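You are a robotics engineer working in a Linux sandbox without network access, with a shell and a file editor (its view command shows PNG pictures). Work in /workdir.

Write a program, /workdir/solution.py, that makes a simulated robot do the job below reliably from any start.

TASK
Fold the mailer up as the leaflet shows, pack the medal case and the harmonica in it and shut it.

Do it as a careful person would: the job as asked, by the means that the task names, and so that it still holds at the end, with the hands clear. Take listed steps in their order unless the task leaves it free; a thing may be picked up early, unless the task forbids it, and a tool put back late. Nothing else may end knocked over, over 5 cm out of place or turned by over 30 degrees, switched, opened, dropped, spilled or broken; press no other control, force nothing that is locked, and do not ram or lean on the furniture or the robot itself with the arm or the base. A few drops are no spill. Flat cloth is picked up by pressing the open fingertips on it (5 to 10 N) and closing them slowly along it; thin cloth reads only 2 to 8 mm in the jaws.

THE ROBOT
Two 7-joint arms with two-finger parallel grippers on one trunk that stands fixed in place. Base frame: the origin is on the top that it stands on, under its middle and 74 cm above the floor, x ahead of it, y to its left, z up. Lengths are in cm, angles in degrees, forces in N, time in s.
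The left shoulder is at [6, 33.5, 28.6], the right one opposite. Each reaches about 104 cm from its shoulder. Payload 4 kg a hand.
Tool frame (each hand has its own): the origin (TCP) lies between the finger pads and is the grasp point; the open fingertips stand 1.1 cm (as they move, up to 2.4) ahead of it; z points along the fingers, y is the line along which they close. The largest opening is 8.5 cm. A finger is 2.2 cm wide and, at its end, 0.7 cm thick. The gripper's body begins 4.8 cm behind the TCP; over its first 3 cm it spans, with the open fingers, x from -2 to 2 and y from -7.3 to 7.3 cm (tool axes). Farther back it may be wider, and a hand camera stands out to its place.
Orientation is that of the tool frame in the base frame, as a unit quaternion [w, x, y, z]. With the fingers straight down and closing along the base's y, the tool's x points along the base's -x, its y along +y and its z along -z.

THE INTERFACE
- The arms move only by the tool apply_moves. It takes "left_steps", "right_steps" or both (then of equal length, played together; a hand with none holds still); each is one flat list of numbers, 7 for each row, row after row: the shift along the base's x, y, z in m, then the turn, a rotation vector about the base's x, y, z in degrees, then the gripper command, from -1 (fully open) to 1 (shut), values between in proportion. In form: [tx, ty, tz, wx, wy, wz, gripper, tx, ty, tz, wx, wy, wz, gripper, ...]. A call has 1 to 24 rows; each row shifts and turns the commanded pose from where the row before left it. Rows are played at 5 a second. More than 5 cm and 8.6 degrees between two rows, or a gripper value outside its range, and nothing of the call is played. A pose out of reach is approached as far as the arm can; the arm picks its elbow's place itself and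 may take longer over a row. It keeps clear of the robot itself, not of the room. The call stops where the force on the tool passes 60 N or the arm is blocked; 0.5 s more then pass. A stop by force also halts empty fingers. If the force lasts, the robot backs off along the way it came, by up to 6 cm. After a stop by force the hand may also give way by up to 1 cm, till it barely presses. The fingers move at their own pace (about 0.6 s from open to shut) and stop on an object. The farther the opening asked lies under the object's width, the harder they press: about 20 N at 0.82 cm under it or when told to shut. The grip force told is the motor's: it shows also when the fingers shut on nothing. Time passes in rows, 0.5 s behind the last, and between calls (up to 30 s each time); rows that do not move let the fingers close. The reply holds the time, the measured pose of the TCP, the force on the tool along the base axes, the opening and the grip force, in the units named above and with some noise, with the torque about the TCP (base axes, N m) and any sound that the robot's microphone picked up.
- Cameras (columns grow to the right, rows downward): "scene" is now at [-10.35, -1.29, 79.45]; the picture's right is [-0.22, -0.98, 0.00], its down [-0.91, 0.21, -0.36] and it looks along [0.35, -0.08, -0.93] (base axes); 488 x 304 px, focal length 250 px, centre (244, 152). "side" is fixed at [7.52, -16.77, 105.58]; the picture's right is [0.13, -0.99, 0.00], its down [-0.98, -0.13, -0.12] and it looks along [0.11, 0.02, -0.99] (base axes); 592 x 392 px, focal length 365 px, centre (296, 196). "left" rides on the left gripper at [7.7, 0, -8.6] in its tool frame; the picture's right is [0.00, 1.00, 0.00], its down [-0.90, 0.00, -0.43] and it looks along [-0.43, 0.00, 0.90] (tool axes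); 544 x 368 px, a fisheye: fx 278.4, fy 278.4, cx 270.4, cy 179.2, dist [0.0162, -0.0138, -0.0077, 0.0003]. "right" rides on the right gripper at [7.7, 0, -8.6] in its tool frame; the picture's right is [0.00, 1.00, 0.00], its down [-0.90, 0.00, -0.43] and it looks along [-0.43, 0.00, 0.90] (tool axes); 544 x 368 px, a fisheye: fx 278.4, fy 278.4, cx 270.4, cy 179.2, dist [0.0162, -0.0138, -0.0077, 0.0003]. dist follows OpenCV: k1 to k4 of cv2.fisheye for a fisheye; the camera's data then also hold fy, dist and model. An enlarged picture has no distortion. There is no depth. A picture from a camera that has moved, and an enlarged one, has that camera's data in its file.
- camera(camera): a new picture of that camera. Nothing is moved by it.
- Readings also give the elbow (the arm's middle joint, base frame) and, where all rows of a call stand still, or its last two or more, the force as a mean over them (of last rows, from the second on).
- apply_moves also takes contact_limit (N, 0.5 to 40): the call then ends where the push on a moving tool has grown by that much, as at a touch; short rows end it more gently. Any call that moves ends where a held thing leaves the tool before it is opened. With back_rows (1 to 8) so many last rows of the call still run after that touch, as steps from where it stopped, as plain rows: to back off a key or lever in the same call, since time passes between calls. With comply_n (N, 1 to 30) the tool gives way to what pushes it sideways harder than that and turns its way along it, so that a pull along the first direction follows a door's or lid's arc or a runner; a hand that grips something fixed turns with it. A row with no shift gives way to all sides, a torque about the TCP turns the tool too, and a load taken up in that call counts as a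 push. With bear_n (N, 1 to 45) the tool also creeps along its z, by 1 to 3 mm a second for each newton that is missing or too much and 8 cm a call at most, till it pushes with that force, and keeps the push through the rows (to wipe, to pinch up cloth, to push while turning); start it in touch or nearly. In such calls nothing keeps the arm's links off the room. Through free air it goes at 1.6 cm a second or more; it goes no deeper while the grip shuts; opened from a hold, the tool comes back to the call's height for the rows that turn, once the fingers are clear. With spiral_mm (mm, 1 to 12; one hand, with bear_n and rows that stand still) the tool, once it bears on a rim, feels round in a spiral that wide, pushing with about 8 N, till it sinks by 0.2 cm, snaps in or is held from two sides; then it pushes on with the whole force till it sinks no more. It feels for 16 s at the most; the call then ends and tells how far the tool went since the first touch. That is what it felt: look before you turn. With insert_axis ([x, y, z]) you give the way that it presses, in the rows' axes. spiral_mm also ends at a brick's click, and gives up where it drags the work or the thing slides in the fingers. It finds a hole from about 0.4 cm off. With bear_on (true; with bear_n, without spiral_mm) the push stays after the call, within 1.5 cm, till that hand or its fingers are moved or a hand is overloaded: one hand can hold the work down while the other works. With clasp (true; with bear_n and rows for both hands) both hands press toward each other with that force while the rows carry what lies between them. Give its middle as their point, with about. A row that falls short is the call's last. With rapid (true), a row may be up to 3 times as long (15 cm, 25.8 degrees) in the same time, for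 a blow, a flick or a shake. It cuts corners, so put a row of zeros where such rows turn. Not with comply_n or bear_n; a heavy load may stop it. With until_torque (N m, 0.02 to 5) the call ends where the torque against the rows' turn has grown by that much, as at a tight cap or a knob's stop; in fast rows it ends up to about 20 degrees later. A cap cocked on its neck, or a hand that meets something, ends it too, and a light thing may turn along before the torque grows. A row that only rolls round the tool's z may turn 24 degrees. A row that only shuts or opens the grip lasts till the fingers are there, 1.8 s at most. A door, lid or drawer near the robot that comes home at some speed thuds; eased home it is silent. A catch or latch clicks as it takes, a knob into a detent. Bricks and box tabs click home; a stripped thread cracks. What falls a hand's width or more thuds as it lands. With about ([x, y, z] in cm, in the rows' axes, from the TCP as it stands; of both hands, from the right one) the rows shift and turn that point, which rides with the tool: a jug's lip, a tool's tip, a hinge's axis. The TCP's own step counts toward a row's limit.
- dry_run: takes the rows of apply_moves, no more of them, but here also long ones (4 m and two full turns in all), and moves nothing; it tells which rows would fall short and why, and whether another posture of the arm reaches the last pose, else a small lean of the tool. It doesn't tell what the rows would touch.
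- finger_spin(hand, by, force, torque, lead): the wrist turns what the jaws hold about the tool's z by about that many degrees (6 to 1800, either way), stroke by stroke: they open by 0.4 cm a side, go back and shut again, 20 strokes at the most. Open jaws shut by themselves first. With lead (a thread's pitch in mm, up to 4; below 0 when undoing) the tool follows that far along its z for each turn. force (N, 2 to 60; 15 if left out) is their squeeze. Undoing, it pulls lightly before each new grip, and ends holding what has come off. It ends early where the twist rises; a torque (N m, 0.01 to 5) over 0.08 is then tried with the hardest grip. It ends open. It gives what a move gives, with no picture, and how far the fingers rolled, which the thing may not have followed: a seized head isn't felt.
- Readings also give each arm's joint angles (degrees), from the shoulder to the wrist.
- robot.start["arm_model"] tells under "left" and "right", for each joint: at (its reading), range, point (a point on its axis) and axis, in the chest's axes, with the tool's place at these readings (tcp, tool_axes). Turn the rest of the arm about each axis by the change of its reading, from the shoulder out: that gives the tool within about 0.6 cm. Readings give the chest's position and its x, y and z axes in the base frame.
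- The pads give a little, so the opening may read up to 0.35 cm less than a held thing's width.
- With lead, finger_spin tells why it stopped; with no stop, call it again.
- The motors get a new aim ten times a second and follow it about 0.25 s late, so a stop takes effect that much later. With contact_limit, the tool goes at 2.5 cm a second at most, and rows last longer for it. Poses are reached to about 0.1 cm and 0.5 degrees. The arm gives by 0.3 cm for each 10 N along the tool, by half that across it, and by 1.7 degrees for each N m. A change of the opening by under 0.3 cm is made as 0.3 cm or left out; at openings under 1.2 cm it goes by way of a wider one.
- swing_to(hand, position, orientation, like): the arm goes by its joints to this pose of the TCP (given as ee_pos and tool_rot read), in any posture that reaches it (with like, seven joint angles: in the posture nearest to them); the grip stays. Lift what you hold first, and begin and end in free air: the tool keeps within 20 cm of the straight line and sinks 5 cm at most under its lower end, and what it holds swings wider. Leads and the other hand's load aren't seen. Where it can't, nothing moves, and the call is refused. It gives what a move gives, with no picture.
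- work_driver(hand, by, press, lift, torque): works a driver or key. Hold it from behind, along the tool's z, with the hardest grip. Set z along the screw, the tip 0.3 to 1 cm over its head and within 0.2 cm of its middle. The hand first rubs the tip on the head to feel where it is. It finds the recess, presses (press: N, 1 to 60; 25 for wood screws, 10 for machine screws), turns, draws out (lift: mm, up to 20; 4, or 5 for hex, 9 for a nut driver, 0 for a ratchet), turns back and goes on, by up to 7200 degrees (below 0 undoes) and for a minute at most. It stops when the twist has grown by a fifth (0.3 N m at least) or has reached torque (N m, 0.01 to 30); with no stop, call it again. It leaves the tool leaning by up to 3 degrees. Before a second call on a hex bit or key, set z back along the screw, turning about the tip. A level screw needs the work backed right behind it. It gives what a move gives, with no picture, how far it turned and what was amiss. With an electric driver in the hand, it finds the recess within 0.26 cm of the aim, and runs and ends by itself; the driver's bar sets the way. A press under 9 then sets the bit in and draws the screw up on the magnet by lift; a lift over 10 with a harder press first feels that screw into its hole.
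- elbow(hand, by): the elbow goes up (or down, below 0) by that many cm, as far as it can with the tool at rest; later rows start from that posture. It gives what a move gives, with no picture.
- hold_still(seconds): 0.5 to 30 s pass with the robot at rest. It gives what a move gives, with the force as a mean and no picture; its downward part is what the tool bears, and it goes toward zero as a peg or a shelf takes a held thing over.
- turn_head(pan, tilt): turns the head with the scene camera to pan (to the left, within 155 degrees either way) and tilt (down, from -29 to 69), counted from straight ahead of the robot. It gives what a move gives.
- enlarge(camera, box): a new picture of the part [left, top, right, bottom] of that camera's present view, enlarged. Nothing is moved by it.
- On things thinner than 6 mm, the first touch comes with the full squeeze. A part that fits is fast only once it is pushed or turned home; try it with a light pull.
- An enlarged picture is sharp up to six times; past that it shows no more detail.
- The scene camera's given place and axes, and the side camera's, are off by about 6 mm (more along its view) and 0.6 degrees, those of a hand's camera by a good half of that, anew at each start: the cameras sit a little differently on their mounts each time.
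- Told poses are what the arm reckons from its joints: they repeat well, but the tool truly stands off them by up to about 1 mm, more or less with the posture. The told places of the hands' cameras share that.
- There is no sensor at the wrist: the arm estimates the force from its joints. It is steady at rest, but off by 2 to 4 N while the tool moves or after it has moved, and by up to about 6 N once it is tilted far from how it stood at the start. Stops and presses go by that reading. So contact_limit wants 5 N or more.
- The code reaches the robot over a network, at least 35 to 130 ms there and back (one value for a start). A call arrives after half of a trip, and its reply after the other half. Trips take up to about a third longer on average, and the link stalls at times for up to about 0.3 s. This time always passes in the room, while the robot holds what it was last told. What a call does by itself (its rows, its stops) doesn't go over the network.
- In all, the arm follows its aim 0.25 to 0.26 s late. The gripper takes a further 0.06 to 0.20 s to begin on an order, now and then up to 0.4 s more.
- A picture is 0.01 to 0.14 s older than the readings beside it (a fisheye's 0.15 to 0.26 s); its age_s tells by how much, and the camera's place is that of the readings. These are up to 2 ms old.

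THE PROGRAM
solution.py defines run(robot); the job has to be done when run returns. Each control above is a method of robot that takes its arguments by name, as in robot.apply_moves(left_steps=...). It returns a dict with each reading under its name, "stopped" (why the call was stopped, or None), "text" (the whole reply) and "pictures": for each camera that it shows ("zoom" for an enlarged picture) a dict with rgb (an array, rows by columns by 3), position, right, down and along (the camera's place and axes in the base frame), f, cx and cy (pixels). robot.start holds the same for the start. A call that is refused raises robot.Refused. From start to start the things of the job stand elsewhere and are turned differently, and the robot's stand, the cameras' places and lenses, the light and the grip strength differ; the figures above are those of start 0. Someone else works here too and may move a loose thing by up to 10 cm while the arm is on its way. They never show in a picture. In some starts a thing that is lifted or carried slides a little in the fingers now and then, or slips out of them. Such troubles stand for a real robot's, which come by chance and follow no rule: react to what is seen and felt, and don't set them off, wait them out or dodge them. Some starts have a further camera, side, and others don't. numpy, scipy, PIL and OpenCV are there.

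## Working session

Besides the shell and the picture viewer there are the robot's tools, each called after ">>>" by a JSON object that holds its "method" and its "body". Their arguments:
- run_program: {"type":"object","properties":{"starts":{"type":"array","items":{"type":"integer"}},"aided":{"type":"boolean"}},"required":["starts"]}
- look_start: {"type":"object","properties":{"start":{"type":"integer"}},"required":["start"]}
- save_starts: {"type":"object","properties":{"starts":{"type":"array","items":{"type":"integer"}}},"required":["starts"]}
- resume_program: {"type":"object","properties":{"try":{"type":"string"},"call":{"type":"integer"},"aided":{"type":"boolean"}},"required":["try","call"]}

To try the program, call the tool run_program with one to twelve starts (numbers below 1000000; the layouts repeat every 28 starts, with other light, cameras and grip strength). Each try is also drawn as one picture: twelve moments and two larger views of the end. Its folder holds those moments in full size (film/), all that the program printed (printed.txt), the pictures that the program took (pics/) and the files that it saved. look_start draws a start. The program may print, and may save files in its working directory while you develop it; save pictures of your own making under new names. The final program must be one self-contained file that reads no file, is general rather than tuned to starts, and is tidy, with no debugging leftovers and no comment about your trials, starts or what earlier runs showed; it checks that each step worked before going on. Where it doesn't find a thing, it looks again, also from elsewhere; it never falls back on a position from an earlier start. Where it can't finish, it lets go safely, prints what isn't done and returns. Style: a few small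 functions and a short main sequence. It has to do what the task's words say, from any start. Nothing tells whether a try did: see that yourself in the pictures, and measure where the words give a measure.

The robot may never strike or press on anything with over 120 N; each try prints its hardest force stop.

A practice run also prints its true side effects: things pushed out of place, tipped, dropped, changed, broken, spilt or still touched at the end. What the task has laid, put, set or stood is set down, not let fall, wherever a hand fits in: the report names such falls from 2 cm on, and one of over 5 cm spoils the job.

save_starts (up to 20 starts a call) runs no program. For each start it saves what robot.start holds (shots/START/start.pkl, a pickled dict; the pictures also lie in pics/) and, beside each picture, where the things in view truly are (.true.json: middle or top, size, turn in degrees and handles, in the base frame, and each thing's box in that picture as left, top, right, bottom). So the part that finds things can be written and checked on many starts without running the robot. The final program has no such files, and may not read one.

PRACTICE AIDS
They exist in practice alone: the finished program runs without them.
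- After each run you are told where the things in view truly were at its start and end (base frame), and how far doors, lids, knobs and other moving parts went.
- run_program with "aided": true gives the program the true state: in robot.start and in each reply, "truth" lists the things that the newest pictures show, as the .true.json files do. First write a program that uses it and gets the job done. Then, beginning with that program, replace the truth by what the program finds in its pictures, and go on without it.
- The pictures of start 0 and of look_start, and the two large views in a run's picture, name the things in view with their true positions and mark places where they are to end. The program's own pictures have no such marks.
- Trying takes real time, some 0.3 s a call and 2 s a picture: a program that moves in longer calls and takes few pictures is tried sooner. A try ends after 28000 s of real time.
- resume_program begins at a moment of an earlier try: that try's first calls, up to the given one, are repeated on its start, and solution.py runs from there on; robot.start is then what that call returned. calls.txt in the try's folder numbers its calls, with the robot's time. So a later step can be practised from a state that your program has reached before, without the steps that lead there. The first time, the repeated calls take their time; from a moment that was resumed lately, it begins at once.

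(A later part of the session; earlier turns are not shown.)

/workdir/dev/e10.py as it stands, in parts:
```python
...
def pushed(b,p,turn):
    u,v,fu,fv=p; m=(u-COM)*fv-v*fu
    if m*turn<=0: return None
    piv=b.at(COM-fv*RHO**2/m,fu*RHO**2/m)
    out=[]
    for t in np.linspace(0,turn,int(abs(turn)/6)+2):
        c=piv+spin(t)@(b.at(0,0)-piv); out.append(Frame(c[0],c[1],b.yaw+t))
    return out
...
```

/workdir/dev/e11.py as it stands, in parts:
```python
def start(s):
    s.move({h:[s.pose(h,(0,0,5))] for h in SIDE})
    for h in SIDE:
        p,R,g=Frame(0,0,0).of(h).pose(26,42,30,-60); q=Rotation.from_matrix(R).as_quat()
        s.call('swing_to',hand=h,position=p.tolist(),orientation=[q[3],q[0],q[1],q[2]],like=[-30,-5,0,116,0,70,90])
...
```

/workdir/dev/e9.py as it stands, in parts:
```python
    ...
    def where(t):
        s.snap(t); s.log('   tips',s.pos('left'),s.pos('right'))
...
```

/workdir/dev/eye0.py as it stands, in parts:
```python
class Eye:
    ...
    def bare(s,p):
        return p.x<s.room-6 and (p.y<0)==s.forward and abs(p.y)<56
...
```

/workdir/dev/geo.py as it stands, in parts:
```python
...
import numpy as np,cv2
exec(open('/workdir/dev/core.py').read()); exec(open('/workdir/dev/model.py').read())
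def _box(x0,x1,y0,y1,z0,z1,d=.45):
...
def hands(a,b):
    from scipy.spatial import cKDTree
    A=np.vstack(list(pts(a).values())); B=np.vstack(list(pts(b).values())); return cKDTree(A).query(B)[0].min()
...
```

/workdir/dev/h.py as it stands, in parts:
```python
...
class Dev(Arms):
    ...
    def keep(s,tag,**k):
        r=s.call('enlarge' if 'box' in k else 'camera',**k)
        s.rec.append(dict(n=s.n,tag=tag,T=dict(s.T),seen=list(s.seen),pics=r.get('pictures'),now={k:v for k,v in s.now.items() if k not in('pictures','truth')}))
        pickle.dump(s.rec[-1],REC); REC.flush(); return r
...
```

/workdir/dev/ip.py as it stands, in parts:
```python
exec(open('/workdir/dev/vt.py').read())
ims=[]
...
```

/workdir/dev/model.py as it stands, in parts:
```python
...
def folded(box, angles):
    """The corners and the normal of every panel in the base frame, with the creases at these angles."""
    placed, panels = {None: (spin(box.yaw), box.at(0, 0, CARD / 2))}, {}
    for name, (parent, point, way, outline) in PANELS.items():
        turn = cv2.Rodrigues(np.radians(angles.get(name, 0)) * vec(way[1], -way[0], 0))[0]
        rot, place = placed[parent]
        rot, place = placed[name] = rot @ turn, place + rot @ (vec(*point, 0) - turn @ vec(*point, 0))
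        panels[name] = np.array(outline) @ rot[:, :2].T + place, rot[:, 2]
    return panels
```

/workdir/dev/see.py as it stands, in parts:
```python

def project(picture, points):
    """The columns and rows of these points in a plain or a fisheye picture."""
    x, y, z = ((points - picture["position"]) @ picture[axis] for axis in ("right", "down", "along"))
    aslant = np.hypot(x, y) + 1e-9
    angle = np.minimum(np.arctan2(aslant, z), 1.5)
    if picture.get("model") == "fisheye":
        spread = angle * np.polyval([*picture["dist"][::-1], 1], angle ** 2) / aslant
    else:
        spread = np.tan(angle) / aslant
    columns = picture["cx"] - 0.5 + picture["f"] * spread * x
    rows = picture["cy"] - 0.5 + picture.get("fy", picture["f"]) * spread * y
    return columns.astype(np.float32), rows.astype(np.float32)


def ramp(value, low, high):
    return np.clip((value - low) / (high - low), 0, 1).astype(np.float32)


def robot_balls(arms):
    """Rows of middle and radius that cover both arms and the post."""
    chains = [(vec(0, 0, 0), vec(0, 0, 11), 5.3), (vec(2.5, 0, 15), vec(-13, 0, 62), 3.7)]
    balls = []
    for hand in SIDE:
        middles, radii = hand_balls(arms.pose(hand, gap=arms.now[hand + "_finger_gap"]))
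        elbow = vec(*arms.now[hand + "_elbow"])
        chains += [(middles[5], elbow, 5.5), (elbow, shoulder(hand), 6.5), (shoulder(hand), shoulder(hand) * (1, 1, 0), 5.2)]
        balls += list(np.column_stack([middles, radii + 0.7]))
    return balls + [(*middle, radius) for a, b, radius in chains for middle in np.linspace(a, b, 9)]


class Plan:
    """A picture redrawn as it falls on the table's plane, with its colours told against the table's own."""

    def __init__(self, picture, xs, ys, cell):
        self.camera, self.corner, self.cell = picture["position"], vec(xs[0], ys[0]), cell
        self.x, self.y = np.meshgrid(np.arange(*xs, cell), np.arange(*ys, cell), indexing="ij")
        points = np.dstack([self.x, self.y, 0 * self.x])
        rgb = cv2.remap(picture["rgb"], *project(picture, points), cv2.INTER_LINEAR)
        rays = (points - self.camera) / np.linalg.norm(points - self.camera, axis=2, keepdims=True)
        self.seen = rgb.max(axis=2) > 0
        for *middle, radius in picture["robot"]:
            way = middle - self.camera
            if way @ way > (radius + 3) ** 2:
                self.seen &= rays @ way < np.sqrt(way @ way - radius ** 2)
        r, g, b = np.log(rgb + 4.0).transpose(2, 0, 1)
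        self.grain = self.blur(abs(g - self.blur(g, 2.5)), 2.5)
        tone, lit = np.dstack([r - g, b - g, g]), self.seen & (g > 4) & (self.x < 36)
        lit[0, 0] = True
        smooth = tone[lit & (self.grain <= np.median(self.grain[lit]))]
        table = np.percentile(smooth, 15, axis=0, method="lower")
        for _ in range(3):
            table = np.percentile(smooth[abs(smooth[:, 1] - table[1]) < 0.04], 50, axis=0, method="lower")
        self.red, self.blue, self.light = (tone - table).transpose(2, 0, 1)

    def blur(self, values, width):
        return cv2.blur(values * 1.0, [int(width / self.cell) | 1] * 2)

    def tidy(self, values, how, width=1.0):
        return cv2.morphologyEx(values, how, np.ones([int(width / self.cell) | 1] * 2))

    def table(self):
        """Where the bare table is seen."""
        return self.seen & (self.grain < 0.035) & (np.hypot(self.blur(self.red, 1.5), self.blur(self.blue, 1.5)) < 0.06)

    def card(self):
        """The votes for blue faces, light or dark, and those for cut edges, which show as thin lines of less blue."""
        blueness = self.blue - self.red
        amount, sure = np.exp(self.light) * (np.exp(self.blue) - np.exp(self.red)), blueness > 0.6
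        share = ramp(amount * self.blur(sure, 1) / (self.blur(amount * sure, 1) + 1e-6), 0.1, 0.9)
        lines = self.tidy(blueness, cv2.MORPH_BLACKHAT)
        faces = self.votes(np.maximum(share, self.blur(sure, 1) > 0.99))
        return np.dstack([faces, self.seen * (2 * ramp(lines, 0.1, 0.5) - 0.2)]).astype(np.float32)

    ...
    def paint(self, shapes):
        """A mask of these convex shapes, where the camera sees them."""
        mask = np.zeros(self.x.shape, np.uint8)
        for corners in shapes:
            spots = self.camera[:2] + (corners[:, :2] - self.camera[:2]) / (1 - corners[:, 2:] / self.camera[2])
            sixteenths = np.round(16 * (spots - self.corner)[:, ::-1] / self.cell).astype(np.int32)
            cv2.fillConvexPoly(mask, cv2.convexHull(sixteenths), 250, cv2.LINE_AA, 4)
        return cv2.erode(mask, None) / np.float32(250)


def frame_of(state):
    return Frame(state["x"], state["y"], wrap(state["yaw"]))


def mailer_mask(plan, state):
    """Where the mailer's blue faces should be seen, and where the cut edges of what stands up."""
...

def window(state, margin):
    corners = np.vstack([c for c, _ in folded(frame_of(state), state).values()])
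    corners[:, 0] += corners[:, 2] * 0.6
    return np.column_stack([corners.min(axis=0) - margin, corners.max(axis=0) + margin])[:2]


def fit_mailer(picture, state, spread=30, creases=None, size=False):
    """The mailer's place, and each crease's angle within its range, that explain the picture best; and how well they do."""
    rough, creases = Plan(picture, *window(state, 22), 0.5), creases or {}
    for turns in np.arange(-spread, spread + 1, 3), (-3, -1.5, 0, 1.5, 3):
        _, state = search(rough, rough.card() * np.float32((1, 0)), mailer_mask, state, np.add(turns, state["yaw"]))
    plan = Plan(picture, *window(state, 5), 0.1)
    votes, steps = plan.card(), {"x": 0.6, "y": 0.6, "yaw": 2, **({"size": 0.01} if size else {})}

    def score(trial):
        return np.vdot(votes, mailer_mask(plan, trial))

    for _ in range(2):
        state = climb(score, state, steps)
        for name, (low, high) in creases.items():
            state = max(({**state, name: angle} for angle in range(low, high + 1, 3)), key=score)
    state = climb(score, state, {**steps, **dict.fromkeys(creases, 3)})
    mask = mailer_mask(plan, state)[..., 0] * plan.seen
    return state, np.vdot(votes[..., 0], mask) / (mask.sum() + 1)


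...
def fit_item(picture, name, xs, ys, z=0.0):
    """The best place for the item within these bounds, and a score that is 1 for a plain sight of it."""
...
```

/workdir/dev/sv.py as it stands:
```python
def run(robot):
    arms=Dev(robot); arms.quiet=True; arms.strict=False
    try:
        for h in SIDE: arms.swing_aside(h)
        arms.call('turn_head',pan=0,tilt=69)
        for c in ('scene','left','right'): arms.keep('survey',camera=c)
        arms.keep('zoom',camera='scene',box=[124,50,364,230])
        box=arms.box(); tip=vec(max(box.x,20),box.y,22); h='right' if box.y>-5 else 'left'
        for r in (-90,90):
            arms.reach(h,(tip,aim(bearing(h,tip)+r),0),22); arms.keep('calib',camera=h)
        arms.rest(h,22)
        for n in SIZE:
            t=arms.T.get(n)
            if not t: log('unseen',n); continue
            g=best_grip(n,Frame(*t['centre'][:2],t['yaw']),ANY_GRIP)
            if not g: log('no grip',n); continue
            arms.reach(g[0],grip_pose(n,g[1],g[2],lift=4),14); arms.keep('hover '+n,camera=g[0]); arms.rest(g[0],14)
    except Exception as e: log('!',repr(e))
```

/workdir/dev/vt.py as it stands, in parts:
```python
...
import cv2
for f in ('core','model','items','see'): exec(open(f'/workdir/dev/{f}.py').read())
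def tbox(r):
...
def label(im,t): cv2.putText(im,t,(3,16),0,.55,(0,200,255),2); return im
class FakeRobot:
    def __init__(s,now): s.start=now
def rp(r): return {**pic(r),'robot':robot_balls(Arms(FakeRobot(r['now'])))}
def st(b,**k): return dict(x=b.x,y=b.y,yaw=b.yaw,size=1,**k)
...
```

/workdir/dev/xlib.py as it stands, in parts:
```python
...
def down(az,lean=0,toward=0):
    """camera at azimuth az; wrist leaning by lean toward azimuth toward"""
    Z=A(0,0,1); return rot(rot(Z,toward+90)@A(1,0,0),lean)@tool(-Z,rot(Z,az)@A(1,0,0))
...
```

```bash
cd /workdir && cat > dev/core.py <<'E'
import itertools

import cv2
import numpy as np
from scipy import ndimage
from scipy.spatial.distance import cdist
from scipy.spatial.transform import Rotation

SIDE = {"left": 1, "right": -1}
OTHER = {"left": "right", "right": "left"}
UP = np.array([0.0, 0.0, 1.0])
OPEN, OVER_LID = 8.5, 26
ASIDE_POSTURE = [-73, 8, 5, 99, 0, 73, 98]
HALF_U, WALL, LID, LONG, CARD = 5.65, 6.27, 10.96, 22.9, 0.3
SIZE = {"medal case": (8.8, 5.2, 1.9), "harmonica": (10.2, 2.7, 1.9)}


class Trouble(Exception):
    pass


def tries(failure, count=3):
    """For a loop that breaks off once its step has worked."""
    yield from range(count)
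    raise Trouble(failure)


def vec(*a):
    return np.array(a, float)


def turned_by(*degrees):
    return cv2.Rodrigues(np.radians(vec(*degrees)))[0]


def spin(deg):
    return turned_by(0, 0, deg)


def polar(r, deg):
    return r * np.cos(np.radians(deg)), r * np.sin(np.radians(deg))


def wrap(deg):
    return (deg + 180) % 360 - 180


def azimuth(way):
    return np.degrees(np.arctan2(way[1], way[0]))


def aim(camera, lean_x=0.0, lean_y=0.0):
    """Fingers down, the camera toward that azimuth, the wrist leaning toward x and y."""
    return turned_by(-lean_y, lean_x, 0) @ spin(camera) * (1, -1, -1)


def tips_ahead(gap):
    return 2.4 - 5.715 * (1 - np.sqrt(1 - ((max(gap, 0) / 2 - 0.62) / 5.715) ** 2))


def shoulder(hand):
    return vec(6, 33.5 * SIDE[hand], 28.6)


def bearing(hand, tip):
    return azimuth(tip - shoulder(hand))


def roll(hand, pose):
    """The camera's azimuth, counted from straight away from the shoulder; the wrist's range ends near 180."""
    tip, rot, _ = pose
    return wrap(azimuth((rot[0, 0] - rot[1, 1], rot[1, 0] + rot[0, 1])) - bearing(hand, tip))


def stretch(hand, tip, rot):
    return np.linalg.norm(tip - 33.0 * rot[:, 2] - shoulder(hand))


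def easy(hand, tip, rot):
    """Whether the elbow need neither fold too tightly nor pass over the shoulder."""
    return stretch(hand, tip, rot) > 26.5 and stretch(hand, tip - 42 * UP, rot) > 37


def unfolded(hand, pose, yaw=0.0, least=0):
    """The pose, tipped toward that azimuth just so far that the arm takes it easily."""
    tip, rot, gap = pose
    axis = np.cross(spin(yaw)[:, 0], rot[:, 2])
    for deg in range(least, 40):
        tipped = turned_by(*deg * axis / np.linalg.norm(axis)) @ rot
        if easy(hand, tip, tipped):
            break
    return tip + UP * 1.1 * abs(tipped[2, 0]), tipped, gap


def raised(pose, by):
    return pose[0] + by * UP, *pose[1:]


class Frame:
    """A place on the table; side -1 mirrors it, so that one path serves both hands."""

    def __init__(self, x, y, yaw, side=1):
        self.x, self.y, self.yaw, self.side = x, y, yaw, side

    def of(self, hand):
        return Frame(self.x, self.y, self.yaw, SIDE[hand])

    def at(self, u, v, z=0.0):
        return vec(self.x, self.y, 0) + spin(self.yaw) @ vec(u, v * self.side, z)

    def beyond(self, u, v, turn=0.0):
        return Frame(*self.at(u, v)[:2], wrap(self.yaw + turn * self.side), self.side)

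    def pose(self, u, v, z, camera, lean_u=0.0, lean_v=0.0, gap=0.0):
        return self.at(u, v, z), spin(self.yaw) @ aim(camera * self.side, lean_u, lean_v * self.side), gap

    def near(self, other, cm, deg=180):
        return np.hypot(self.x - other.x, self.y - other.y) < cm and abs(wrap(self.yaw - other.yaw)) <= deg


def aside(hand, camera=-20):
    return Frame(0, 0, 0).of(hand).pose(14, 68, 22, camera)


def chain(a, b, radius, count=9):
    """Balls in a row, each as its middle and its radius."""
    return [(*middle, radius) for middle in np.linspace(a, b, count)]


def trunk_balls():
    balls = chain((0, 0, 0), (0, 0, 11), 5.2) + chain((-4, 0, 12), (-4, 0, 60), 3.5, 16)
    for hand in SIDE:
        balls += chain(shoulder(hand) * (1, 1, 0), shoulder(hand), 4.8) + [(*shoulder(hand), 8.5)]
    return balls


def hand_balls(pose, laden=False):
    """Balls that cover the hand and what it carries; the first is the wrist."""
    tip, rot, gap = pose
    pairs = [(0, gap / 2 + 0.3, 2.2, 1.2), (0, gap / 2 + 1.5, 5, 1.8), (0, 5.2, 8.7, 2.1), (5, 2.5, 19, 2.4)]
    singles = [(0, 0, 33, 4.6), (0, 0, 25, 4.6), (0, 0, 17, 4.3), (0, 0, 10, 3.8), (7.5, 0, 12.4, 2.6), (-3.2, 0, 12.4, 2.6)]
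    balls = np.array(singles + pairs + [(x, -y, back, r) for x, y, back, r in pairs] + chain((-4, 0, 0.5), (4, 0, 0.5), 1.9, 3 * laden))
    return np.column_stack([tip + balls[:, :3] * (1, 1, -1) @ rot.T, balls[:, 3]])


def clearance(hand, pose, obstacles, laden=False):
    """How far the hand and the forearm stay from the table and from these balls."""
    balls = hand_balls(pose, laden)
    wrist = balls[0, :3] + 15 * UP
    balls = np.vstack([balls, chain(wrist, 0.4 * wrist + 0.6 * (shoulder(hand) + 15 * UP), 5, 4)])
    gaps = cdist(balls[:, :3], obstacles[:, :3]) - balls[:, 3:] - obstacles[:, 3]
    return min(gaps.min(), (balls[:, 2] - balls[:, 3])[balls[:, 3] > 2].min())


def corner(hand, pose):
    """The pose as seven numbers that can be blended: place, roll, lean toward x and y, and opening."""
    back = -pose[1][:, 2]
    lean = polar(np.degrees(np.arccos(min(back[2], 1))), azimuth(back))
    return vec(*pose[0], roll(hand, pose), *lean, pose[2])


def way_through(hand, *corners):
    """Short steps through free air, each tipped away from the shoulder where it must be."""
    poses = []
    for a, b in zip(corners, corners[1:]):
        count = int(max(np.linalg.norm((b - a)[:3]) / 4, np.linalg.norm((b - a)[3:6]) / 7.5)) + 1
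        poses += [(c[:3], aim(bearing(hand, c[:3]) + c[3], c[4], c[5]), c[6]) for c in np.linspace(a, b, count + 1)[1:]]
    return [p if easy(hand, *p[:2]) else unfolded(hand, p, bearing(hand, p[0])) for p in poses]


def route(hand, start, goal, height, slant, bend):
    """Legs that lead up to that height (along the fingers, with slant), round the arm's base and the post, and down."""
    first, last = (corner(hand, (tip + max(height - tip[2], 0) * (-rot[:, 2] if slant else UP), rot, gap)) for tip, rot, gap in (start, goal))
    low, high = sorted((first[1], last[1]))
    bends = [(bend[0], bend[1] * SIDE[hand])] * (low < 36 * SIDE[hand] < high) + [(min(bend[0], 23), 0)] * (low < -8 and high > 8)
    bends = sorted(bends, key=lambda place: abs(place[1] - first[1])) or [(first + last)[:2] / 2]
    rolls = np.linspace(first[3], last[3], len(bends) + 2)[1:]
    middles = [vec(*place, height if len(bends) > 1 else min(first[2], last[2]), turn, 0, 0, last[6]) for place, turn in zip(bends, rolls)]
    legs = [way_through(hand, corner(hand, start), first, middles[0])] + [way_through(hand, a, b) for a, b in zip(middles, middles[1:])]
    return legs + [way_through(hand, middles[-1], last, corner(hand, goal))[:-1] + [goal]]


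class Arms:
    """Moves the hands along lists of poses: (middle of the fingertips, orientation, opening)."""

    def __init__(self, robot):
        self.robot, self.now = robot, robot.start
        self.gap = {h: robot.start[h + "_finger_gap"] for h in SIDE}
        self.sent, self.heard = {}, ""
        self.scenery, self.room = [], 30

    def call(self, name, **args):
        reply = getattr(self.robot, name)(**args)
        if "left_ee_pos" in reply:
            self.now = reply
        self.heard += reply["text"]
        return reply

    def tcp(self, hand):
        w, x, y, z = self.now[hand + "_tool_rot"]
        return vec(*self.now[hand + "_ee_pos"]), Rotation.from_quat([x, y, z, w]).as_matrix()

    def pose(self, hand, shift=(0, 0, 0), gap=None):
        place, rot = self.tcp(hand)
        gap = self.gap[hand] if gap is None else gap
        return place + tips_ahead(gap) * rot[:, 2] + shift, rot, gap

    def opening(self, hand):
        return self.now[hand + "_finger_gap"]

    def laden(self, hand):
        return self.opening(hand) > max(1.8, self.gap[hand] + 0.6)

    def balls(self, hand):
        own, elbow = hand_balls(self.pose(hand, gap=self.opening(hand))), self.now[hand + "_elbow"]
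        return [*own, *chain(own[0, :3], elbow, 5), *chain(elbow, shoulder(hand), 6)]

    def obstacles(self, hand):
        return np.array(trunk_balls() + self.balls(OTHER[hand]) + self.scenery)

    def rows(self, paths, step, turn, go_on):
        last = {h: self.sent[h] if go_on and h in self.sent else self.tcp(h) for h in paths}
        gaps, rows = dict(self.gap), {h: [] for h in paths}
        for poses in zip(*paths.values()):
            legs = {}
            for hand, (tip, rot, gap) in zip(paths, poses):
                place = tip - tips_ahead(gap) * rot[:, 2]
                legs[hand] = (place - last[hand][0], Rotation.from_matrix(rot @ last[hand][1].T).as_rotvec(degrees=True), gap)
                last[hand] = place, rot
            n = int(max(max(np.linalg.norm(d) / step, np.linalg.norm(w) / turn) for d, w, _ in legs.values())) + 1
            for hand, (d, w, gap) in legs.items():
                grips = np.clip(1 - 2 * np.linspace(gaps[hand], gap, n + 1)[1:] / OPEN, -1, 1)
                rows[hand] += [[*d / n / 100, *w / n, g] for g in grips]
                gaps[hand] = gap
        return rows, last

    def move(self, paths, step=3.5, turn=8.0, go_on=False, **options):
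        """True if the whole way was gone. With go_on it starts from the last aim, not from where the hand was pushed."""
        rows, last = self.rows(paths, step, turn, go_on)
        self.sent = {}
        for first in range(0, len(next(iter(rows.values()))), 24):
            part = {h: r[first:first + 24] for h, r in rows.items()}
            reply = self.call("apply_moves", **{h + "_steps": np.ravel(r).tolist() for h, r in part.items()}, **options)
            self.gap.update({h: OPEN * (1 - r[-1][6]) / 2 for h, r in part.items()})
            if reply["stopped"] or "out of reach" in reply["text"]:
                return False
        if "bear_n" not in options:
            self.sent = last
        return True

    def go(self, hand, *poses, **options):
        return self.move({hand: poses}, **options)

    def insist(self, hand, *poses, go_on=True, **options):
        """Go on where card that slides between the pads is taken for a lost thing."""
        for _ in range(5):
            done = self.go(hand, *poses, go_on=go_on, **options)
            if "left the tool" not in str(self.now["stopped"]):
                break
        return done

    def wait(self, seconds):
        self.call("hold_still", seconds=seconds)

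    def press(self, hand, force):
        self.go(hand, *[self.pose(hand)] * 6, bear_n=force, bear_on=True)

    def glide(self, hand, *poses):
        way = way_through(hand, *[corner(hand, p) for p in (self.pose(hand), *poses)])
        return self.go(hand, *way[:-1], poses[-1], step=4.8, turn=8.5)

    def reach(self, hand, pose, height):
        """Go to the pose by the least crowded of the routes that cross at that height or higher."""
        obstacles, laden, best = self.obstacles(hand), self.laden(hand), (np.inf, None)
        bends = (min(24, self.room - 3) if laden else 24, 38), (29, 38), (25, 25)
        for rank, (higher, slant, bend) in enumerate(itertools.product((0, 6, 13), (False, True), bends)):
            if rank / 10 < best[0]:
                legs = route(hand, self.pose(hand), pose, height + higher, slant, bend)
                cost = rank / 10 + sum(max(0, 2 - clearance(hand, p, obstacles, laden)) ** 2 for leg in legs for p in leg)
                best = min(best, (cost, legs), key=lambda choice: choice[0])
        for leg in best[1]:
            if not self.go(hand, *leg, step=4.8, turn=8.5):
                return False
            if leg is not best[1][-1]:
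                self.call("elbow", hand=hand, by=40)
        return True

    def swing_aside(self, hand):
        tip, rot, _ = raised(aside(hand), 6)
        x, y, z, w = Rotation.from_matrix(rot).as_quat()
        self.call("swing_to", hand=hand, position=tip.tolist(), orientation=[w, x, y, z], like=ASIDE_POSTURE)
        self.sent = {}

    def lift(self, hand, by=1.5):
        self.insist(hand, self.pose(hand, by * UP), go_on=False)

    def rest(self, hand, height=12):
        self.reach(hand, (*aside(hand)[:2], self.gap[hand]), height)

    def hold(self, hand, pose, height, force=30):
        self.reach(hand, raised(pose, 0.5), height)
        self.press(hand, force)
E
python - <<'E'
s=open('/workdir/dev/see.py').read()
a=s.index('def robot_balls'); b=s.index('class Plan')
s=s[:a]+s[b:]
s=s.replace("""        for *middle, radius in picture["robot"]:
            way = middle - self.camera
            if way @ way > (radius + 3) ** 2:
                self.seen &= rays @ way < np.sqrt(way @ way - radius ** 2)
""","""        for *middle, radius in picture["robot"]:
            way = middle - self.camera
            if way @ way > (radius + 3.5) ** 2:
                self.seen &= rays @ way < np.sqrt(way @ way - (radius + 0.6) ** 2)
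""")
s=s.replace("""def ramp(""","""def shadow(camera, points):
    \"\"\"Where the camera sees these points against the table.\"\"\"
    return camera[:2] + (points[:, :2] - camera[:2]) / np.maximum(1 - points[:, 2:] / camera[2], 0.3)


def ramp(""")
s=s.replace("""            spots = self.camera[:2] + (corners[:, :2] - self.camera[:2]) / (1 - corners[:, 2:] / self.camera[2])
            sixteenths = np.round(16 * (spots - self.corner)[:, ::-1] / self.cell).astype(np.int32)
""","""            sixteenths = np.round(16 * (shadow(self.camera, corners) - self.corner)[:, ::-1] / self.cell).astype(np.int32)
""")
a=s.index('def window'); b=s.index('def fit_mailer')
s=s[:a]+'''def window(camera, state, margin, creases=()):
    """The bounds in x and in y within which the camera sees the mailer, whatever the angles of these creases."""
    states = [state] + [{**state, name: angle} for name in creases for angle in np.linspace(*creases[name], 3)]
    spots = shadow(camera, np.vstack([corners for s in states for corners, _ in folded(frame_of(s), s).values()]))
    return np.column_stack([spots.min(axis=0) - margin, spots.max(axis=0) + margin])


'''+s[b:]
s=s.replace("def fit_mailer(picture, state, spread=30, creases=None, size=False):","def fit_mailer(picture, state, spread, creases=(), size=False):")
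s=s.replace("rough, creases = Plan(picture, *window(state, 22), 0.5), creases or {}","rough = Plan(picture, *window(picture[\"position\"], state, 22), 0.5)")
s=s.replace("Plan(picture, *window(state, 5), 0.1)","Plan(picture, *window(picture[\"position\"], state, 4, creases), 0.1)")
s=s.replace("""        for name, (low, high) in creases.items():
            state = max(({**state, name: angle} for angle in range(low, high + 1, 3)), key=score)""","""        for name in creases:
            state = max(({**state, name: angle} for angle in np.arange(*creases[name], 3)), key=score)""")
open('/workdir/dev/see.py','w').write(s)
m=open('/workdir/dev/model.py').read()
m=m.replace("turn = cv2.Rodrigues(np.radians(angles.get(name, 0)) * vec(way[1], -way[0], 0))[0]","turn = turned_by(*angles.get(name, 0) * vec(way[1], -way[0], 0))")
m+='''

def mailer_balls(state):
    """Small balls along the edges of the mailer's panels and across them."""
    balls = []
    for corners, _ in folded(frame_of(state), state).values():
        if corners[:, 2].max() > 1:
            balls += [ball for a, b in itertools.combinations(corners, 2) for ball in chain(a, b, 0.3, int(np.linalg.norm(a - b) / 2.5) + 2)]
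    return balls
'''
open('/workdir/dev/model.py','w').write(m)
v=open('/workdir/dev/vt.py').read()
v=v.replace("('core','model','items','see')","('core','model','see','eye','items')").replace("'robot':robot_balls(Arms(FakeRobot(r['now'])))","'robot':hiding(Arms(FakeRobot(r['now'])))")
open('/workdir/dev/vt.py','w').write(v)
E
cat > dev/eye.py <<'E'


def hiding(arms):
    """Balls over all of the robot that can stand in a camera's way."""
    bases = [ball for hand in SIDE for ball in chain(shoulder(hand) * (1, 1, 0), shoulder(hand), 4.7)]
    return arms.balls("left") + arms.balls("right") + bases + chain((0, 0, 0), (0, 0, 11), 4.7) + chain((2.5, 0, 15), (-13, 0, 62), 3.1)


def camera_error(picture, seen, box):
    """How far the camera stands off its told place (in its own axes) and is turned, if the mailer seen so lies at box."""
    turn = wrap(box.yaw - seen["yaw"])
    place = box.at(0, 0) + spin(turn) @ (picture["position"] - frame_of(seen).at(0, 0)) / seen["size"]
    return vec(*[(place - picture["position"]) @ picture[axis] for axis in AXES], turn)


class Eye:
    """Keeps what the cameras have shown of the table, the mailer and the two items."""

    def __init__(self, arms):
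        self.arms, self.errors, self.places, self.stands = arms, {}, {}, []
        self.mailer = {"x": 15.0, "y": 0.0, "yaw": 0.0, "size": 1.0}

    def picture(self, camera, bounds=None):
        """A new picture, enlarged on these bounds if any, with the camera's error taken out as far as it is known."""
        if camera in SIDE:
            self.arms.wait(0.5)
        if bounds is None:
            picture = self.arms.call("camera", camera=camera)["pictures"][camera]
        else:
            spots = np.column_stack(project(self.wide, np.array(list(itertools.product(*bounds, [0])))))
            box = np.clip([spots.min(axis=0), spots.max(axis=0)], 0, self.wide["rgb"].shape[1::-1]).astype(int)
            picture = self.arms.call("enlarge", camera=camera, box=box.ravel().tolist())["pictures"]["zoom"]
        *offset, turn = self.errors.get(camera, (0, 0, 0, 0))
        place = picture["position"] + sum(by * picture[axis] for by, axis in zip(offset, AXES))
        return {**picture, **{axis: spin(turn) @ picture[axis] for axis in AXES}, "position": place, "robot": hiding(self.arms)}

    def look_round(self):
        """Pictures by the head, and by each hand both ways from beside its arm's base."""
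        pictures = [self.picture("scene")]
        for camera, hand in itertools.product((160, -20), SIDE):
            self.arms.glide(hand, aside(hand, camera))
            pictures.append(self.picture(hand))
        return pictures

    def survey(self):
        self.arms.call("turn_head", pan=0, tilt=69)
        pictures = self.look_round()
        self.wide = pictures[0]
        self.mailer, _ = fit_mailer(self.wide, self.mailer, 180)
        plans = [Plan(picture, (-40, 70), (-80, 80), 0.5) for picture in pictures]
        self.map, table = plans[0], np.any([plan.table() for plan in plans], axis=0)
        self.bare = ndimage.distance_transform_edt(table) * self.map.cell
        free = table | (mailer_mask(self.map, self.mailer)[..., 0] > 0.5) | ~np.any([plan.seen for plan in plans], axis=0)
        self.arms.room = self.free_room(free, table, 1)
        self.free_room(free, table, -1)
        for name in SIZE:
            self.find(name, pictures)
        return self.box()

    def free_room(self, free, table, way):
        """How far the table is free ahead (1) or behind (-1). Where it goes on beyond that, things stand on it."""
        lane, ahead = abs(self.map.y[0] + 12) < 28, way * (self.map.x - 8)
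        blocked = ndimage.binary_opening(~free, np.ones((int(14 / self.map.cell), 1))) & (ahead > 0)
        room = np.median(np.where(blocked, ahead, ahead.max()).min(axis=0)[lane]) + 1
        if (table & (ahead > room + 5)).sum() * self.map.cell ** 2 > 50:
            self.stands += [ball for z in range(2, 27, 3) for ball in chain((8 + way * (room + 1), -70, z), (8 + way * (room + 1), 50, z), 1, 41)]
        return 8 + way * room

    def is_bare(self, place, radius):
        return self.bare[tuple(((place.at(0, 0)[:2] - self.map.corner) / self.map.cell).astype(int))] > radius

    def box(self, guess=None, creases=None, camera="scene"):
        """Look at the mailer, and measure the walls that stand and these creases, each within its range."""
        self.mailer.update({"x": guess.x, "y": guess.y, "yaw": guess.yaw} if guess else {})
        creases = {**{name: self.mailer[name] + vec(-9, 10) for name in ("front", "back") if self.mailer.get(name, 0) > 25}, **(creases or {})}
        for attempt in tries("the mailer is not seen", 5):
            before, close = frame_of(self.mailer), camera == "scene" and attempt != 2
            picture = self.picture(camera, window(self.wide["position"], self.mailer, 4, creases) if close else None)
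            state, match = fit_mailer(picture, self.mailer, 180 if attempt == 2 else 30, creases)
            if match > 0.45:
                self.mailer = state
                self.arms.scenery = self.stands + mailer_balls(state)
                if frame_of(state).near(before, 2.5, 6):
                    return frame_of(state)

    def angle(self, crease, low=-15, high=120):
        self.box(creases={crease: (low, high)})
        return self.mailer[crease]

    def calibrate(self):
        """Each hand looks at the flat blank from two opposite rolls, whose errors cancel; that sets all cameras right."""
        for _ in tries("the mailer does not lie still"):
            before, views = self.box(), []
            for hand in SIDE:
                tip = vec(max(before.x, 20), np.clip(before.y, -10, 10), 18)
                for turn in (90 * SIDE[hand], -90 * SIDE[hand]):
                    self.arms.reach(hand, (tip, aim(bearing(hand, tip) + turn), 0), 18)
                    views.append((hand, self.picture(hand)))
                self.arms.rest(hand, 18)
            views.append(("scene", self.picture("scene", window(self.wide["position"], self.mailer, 4))))
            fits = [fit_mailer(picture, self.mailer, 6, size=True)[0] for _, picture in views]
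            if frame_of(fits[-1]).near(before, 0.6, 1.5):
                break
        middles = [p["position"] + (frame_of(s).at(0, 0) - p["position"]) / s["size"] for (_, p), s in zip(views[:-1], fits)]
        box = Frame(*np.mean(middles, axis=0)[:2], before.yaw + np.mean([wrap(s["yaw"] - before.yaw) for s in fits]))
        for camera in ("scene", *SIDE):
            self.errors[camera] = np.mean([camera_error(p, s, box) for (name, p), s in zip(views, fits) if name == camera], axis=0)
        return self.box(box)

    def find(self, name, pictures=None):
        """Search the whole table for the item, and once more with new pictures if it is not seen."""
        for _ in tries(f"the {name} is not seen", 2):
            place, match = max((fit_item(p, name, (-12, 44), (-76, 76)) for p in pictures or self.look_round()), key=lambda fit: fit[1])
            if match > 0.28:
                self.places[name] = place
                return place
            pictures = None

    def sees(self, name, camera, place, reach=16, z=0.0):
        """Whether that camera shows the item about that place; if so, its place is noted."""
        bounds = place.x + vec(-reach, reach), place.y + vec(-reach, reach)
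        found, match = fit_item(self.picture(camera, bounds if camera == "scene" else None), name, *bounds, z)
        if match > 0.15:
            self.places[name] = found
        return match > 0.15
E
python - <<'E'
s=open('/workdir/dev/see.py').read()
s=s.replace('''def project(''','''AXES = "right", "down", "along"


def project(''').replace('for axis in ("right", "down", "along")','for axis in AXES')
a=s.index('    def table(self)'); b=s.index('    def card(self)')
s=s[:a]+'''    def table(self):
        """The smooth stretches of the table's colour that reach to the robot's foot."""
        plain = self.seen & (self.grain < 0.035) & (np.hypot(self.blur(self.red, 1.5), self.blur(self.blue, 1.5)) < 0.06)
        parts, _ = ndimage.label(self.tidy(plain * 1.0, cv2.MORPH_OPEN, 2))
        return (parts > 0) & np.isin(parts, parts[(abs(self.x - 7) < 11) & (abs(self.y) < 40)])

'''+s[b:]
open('/workdir/dev/see.py','w').write(s)
E
```

```text
(no output)
```

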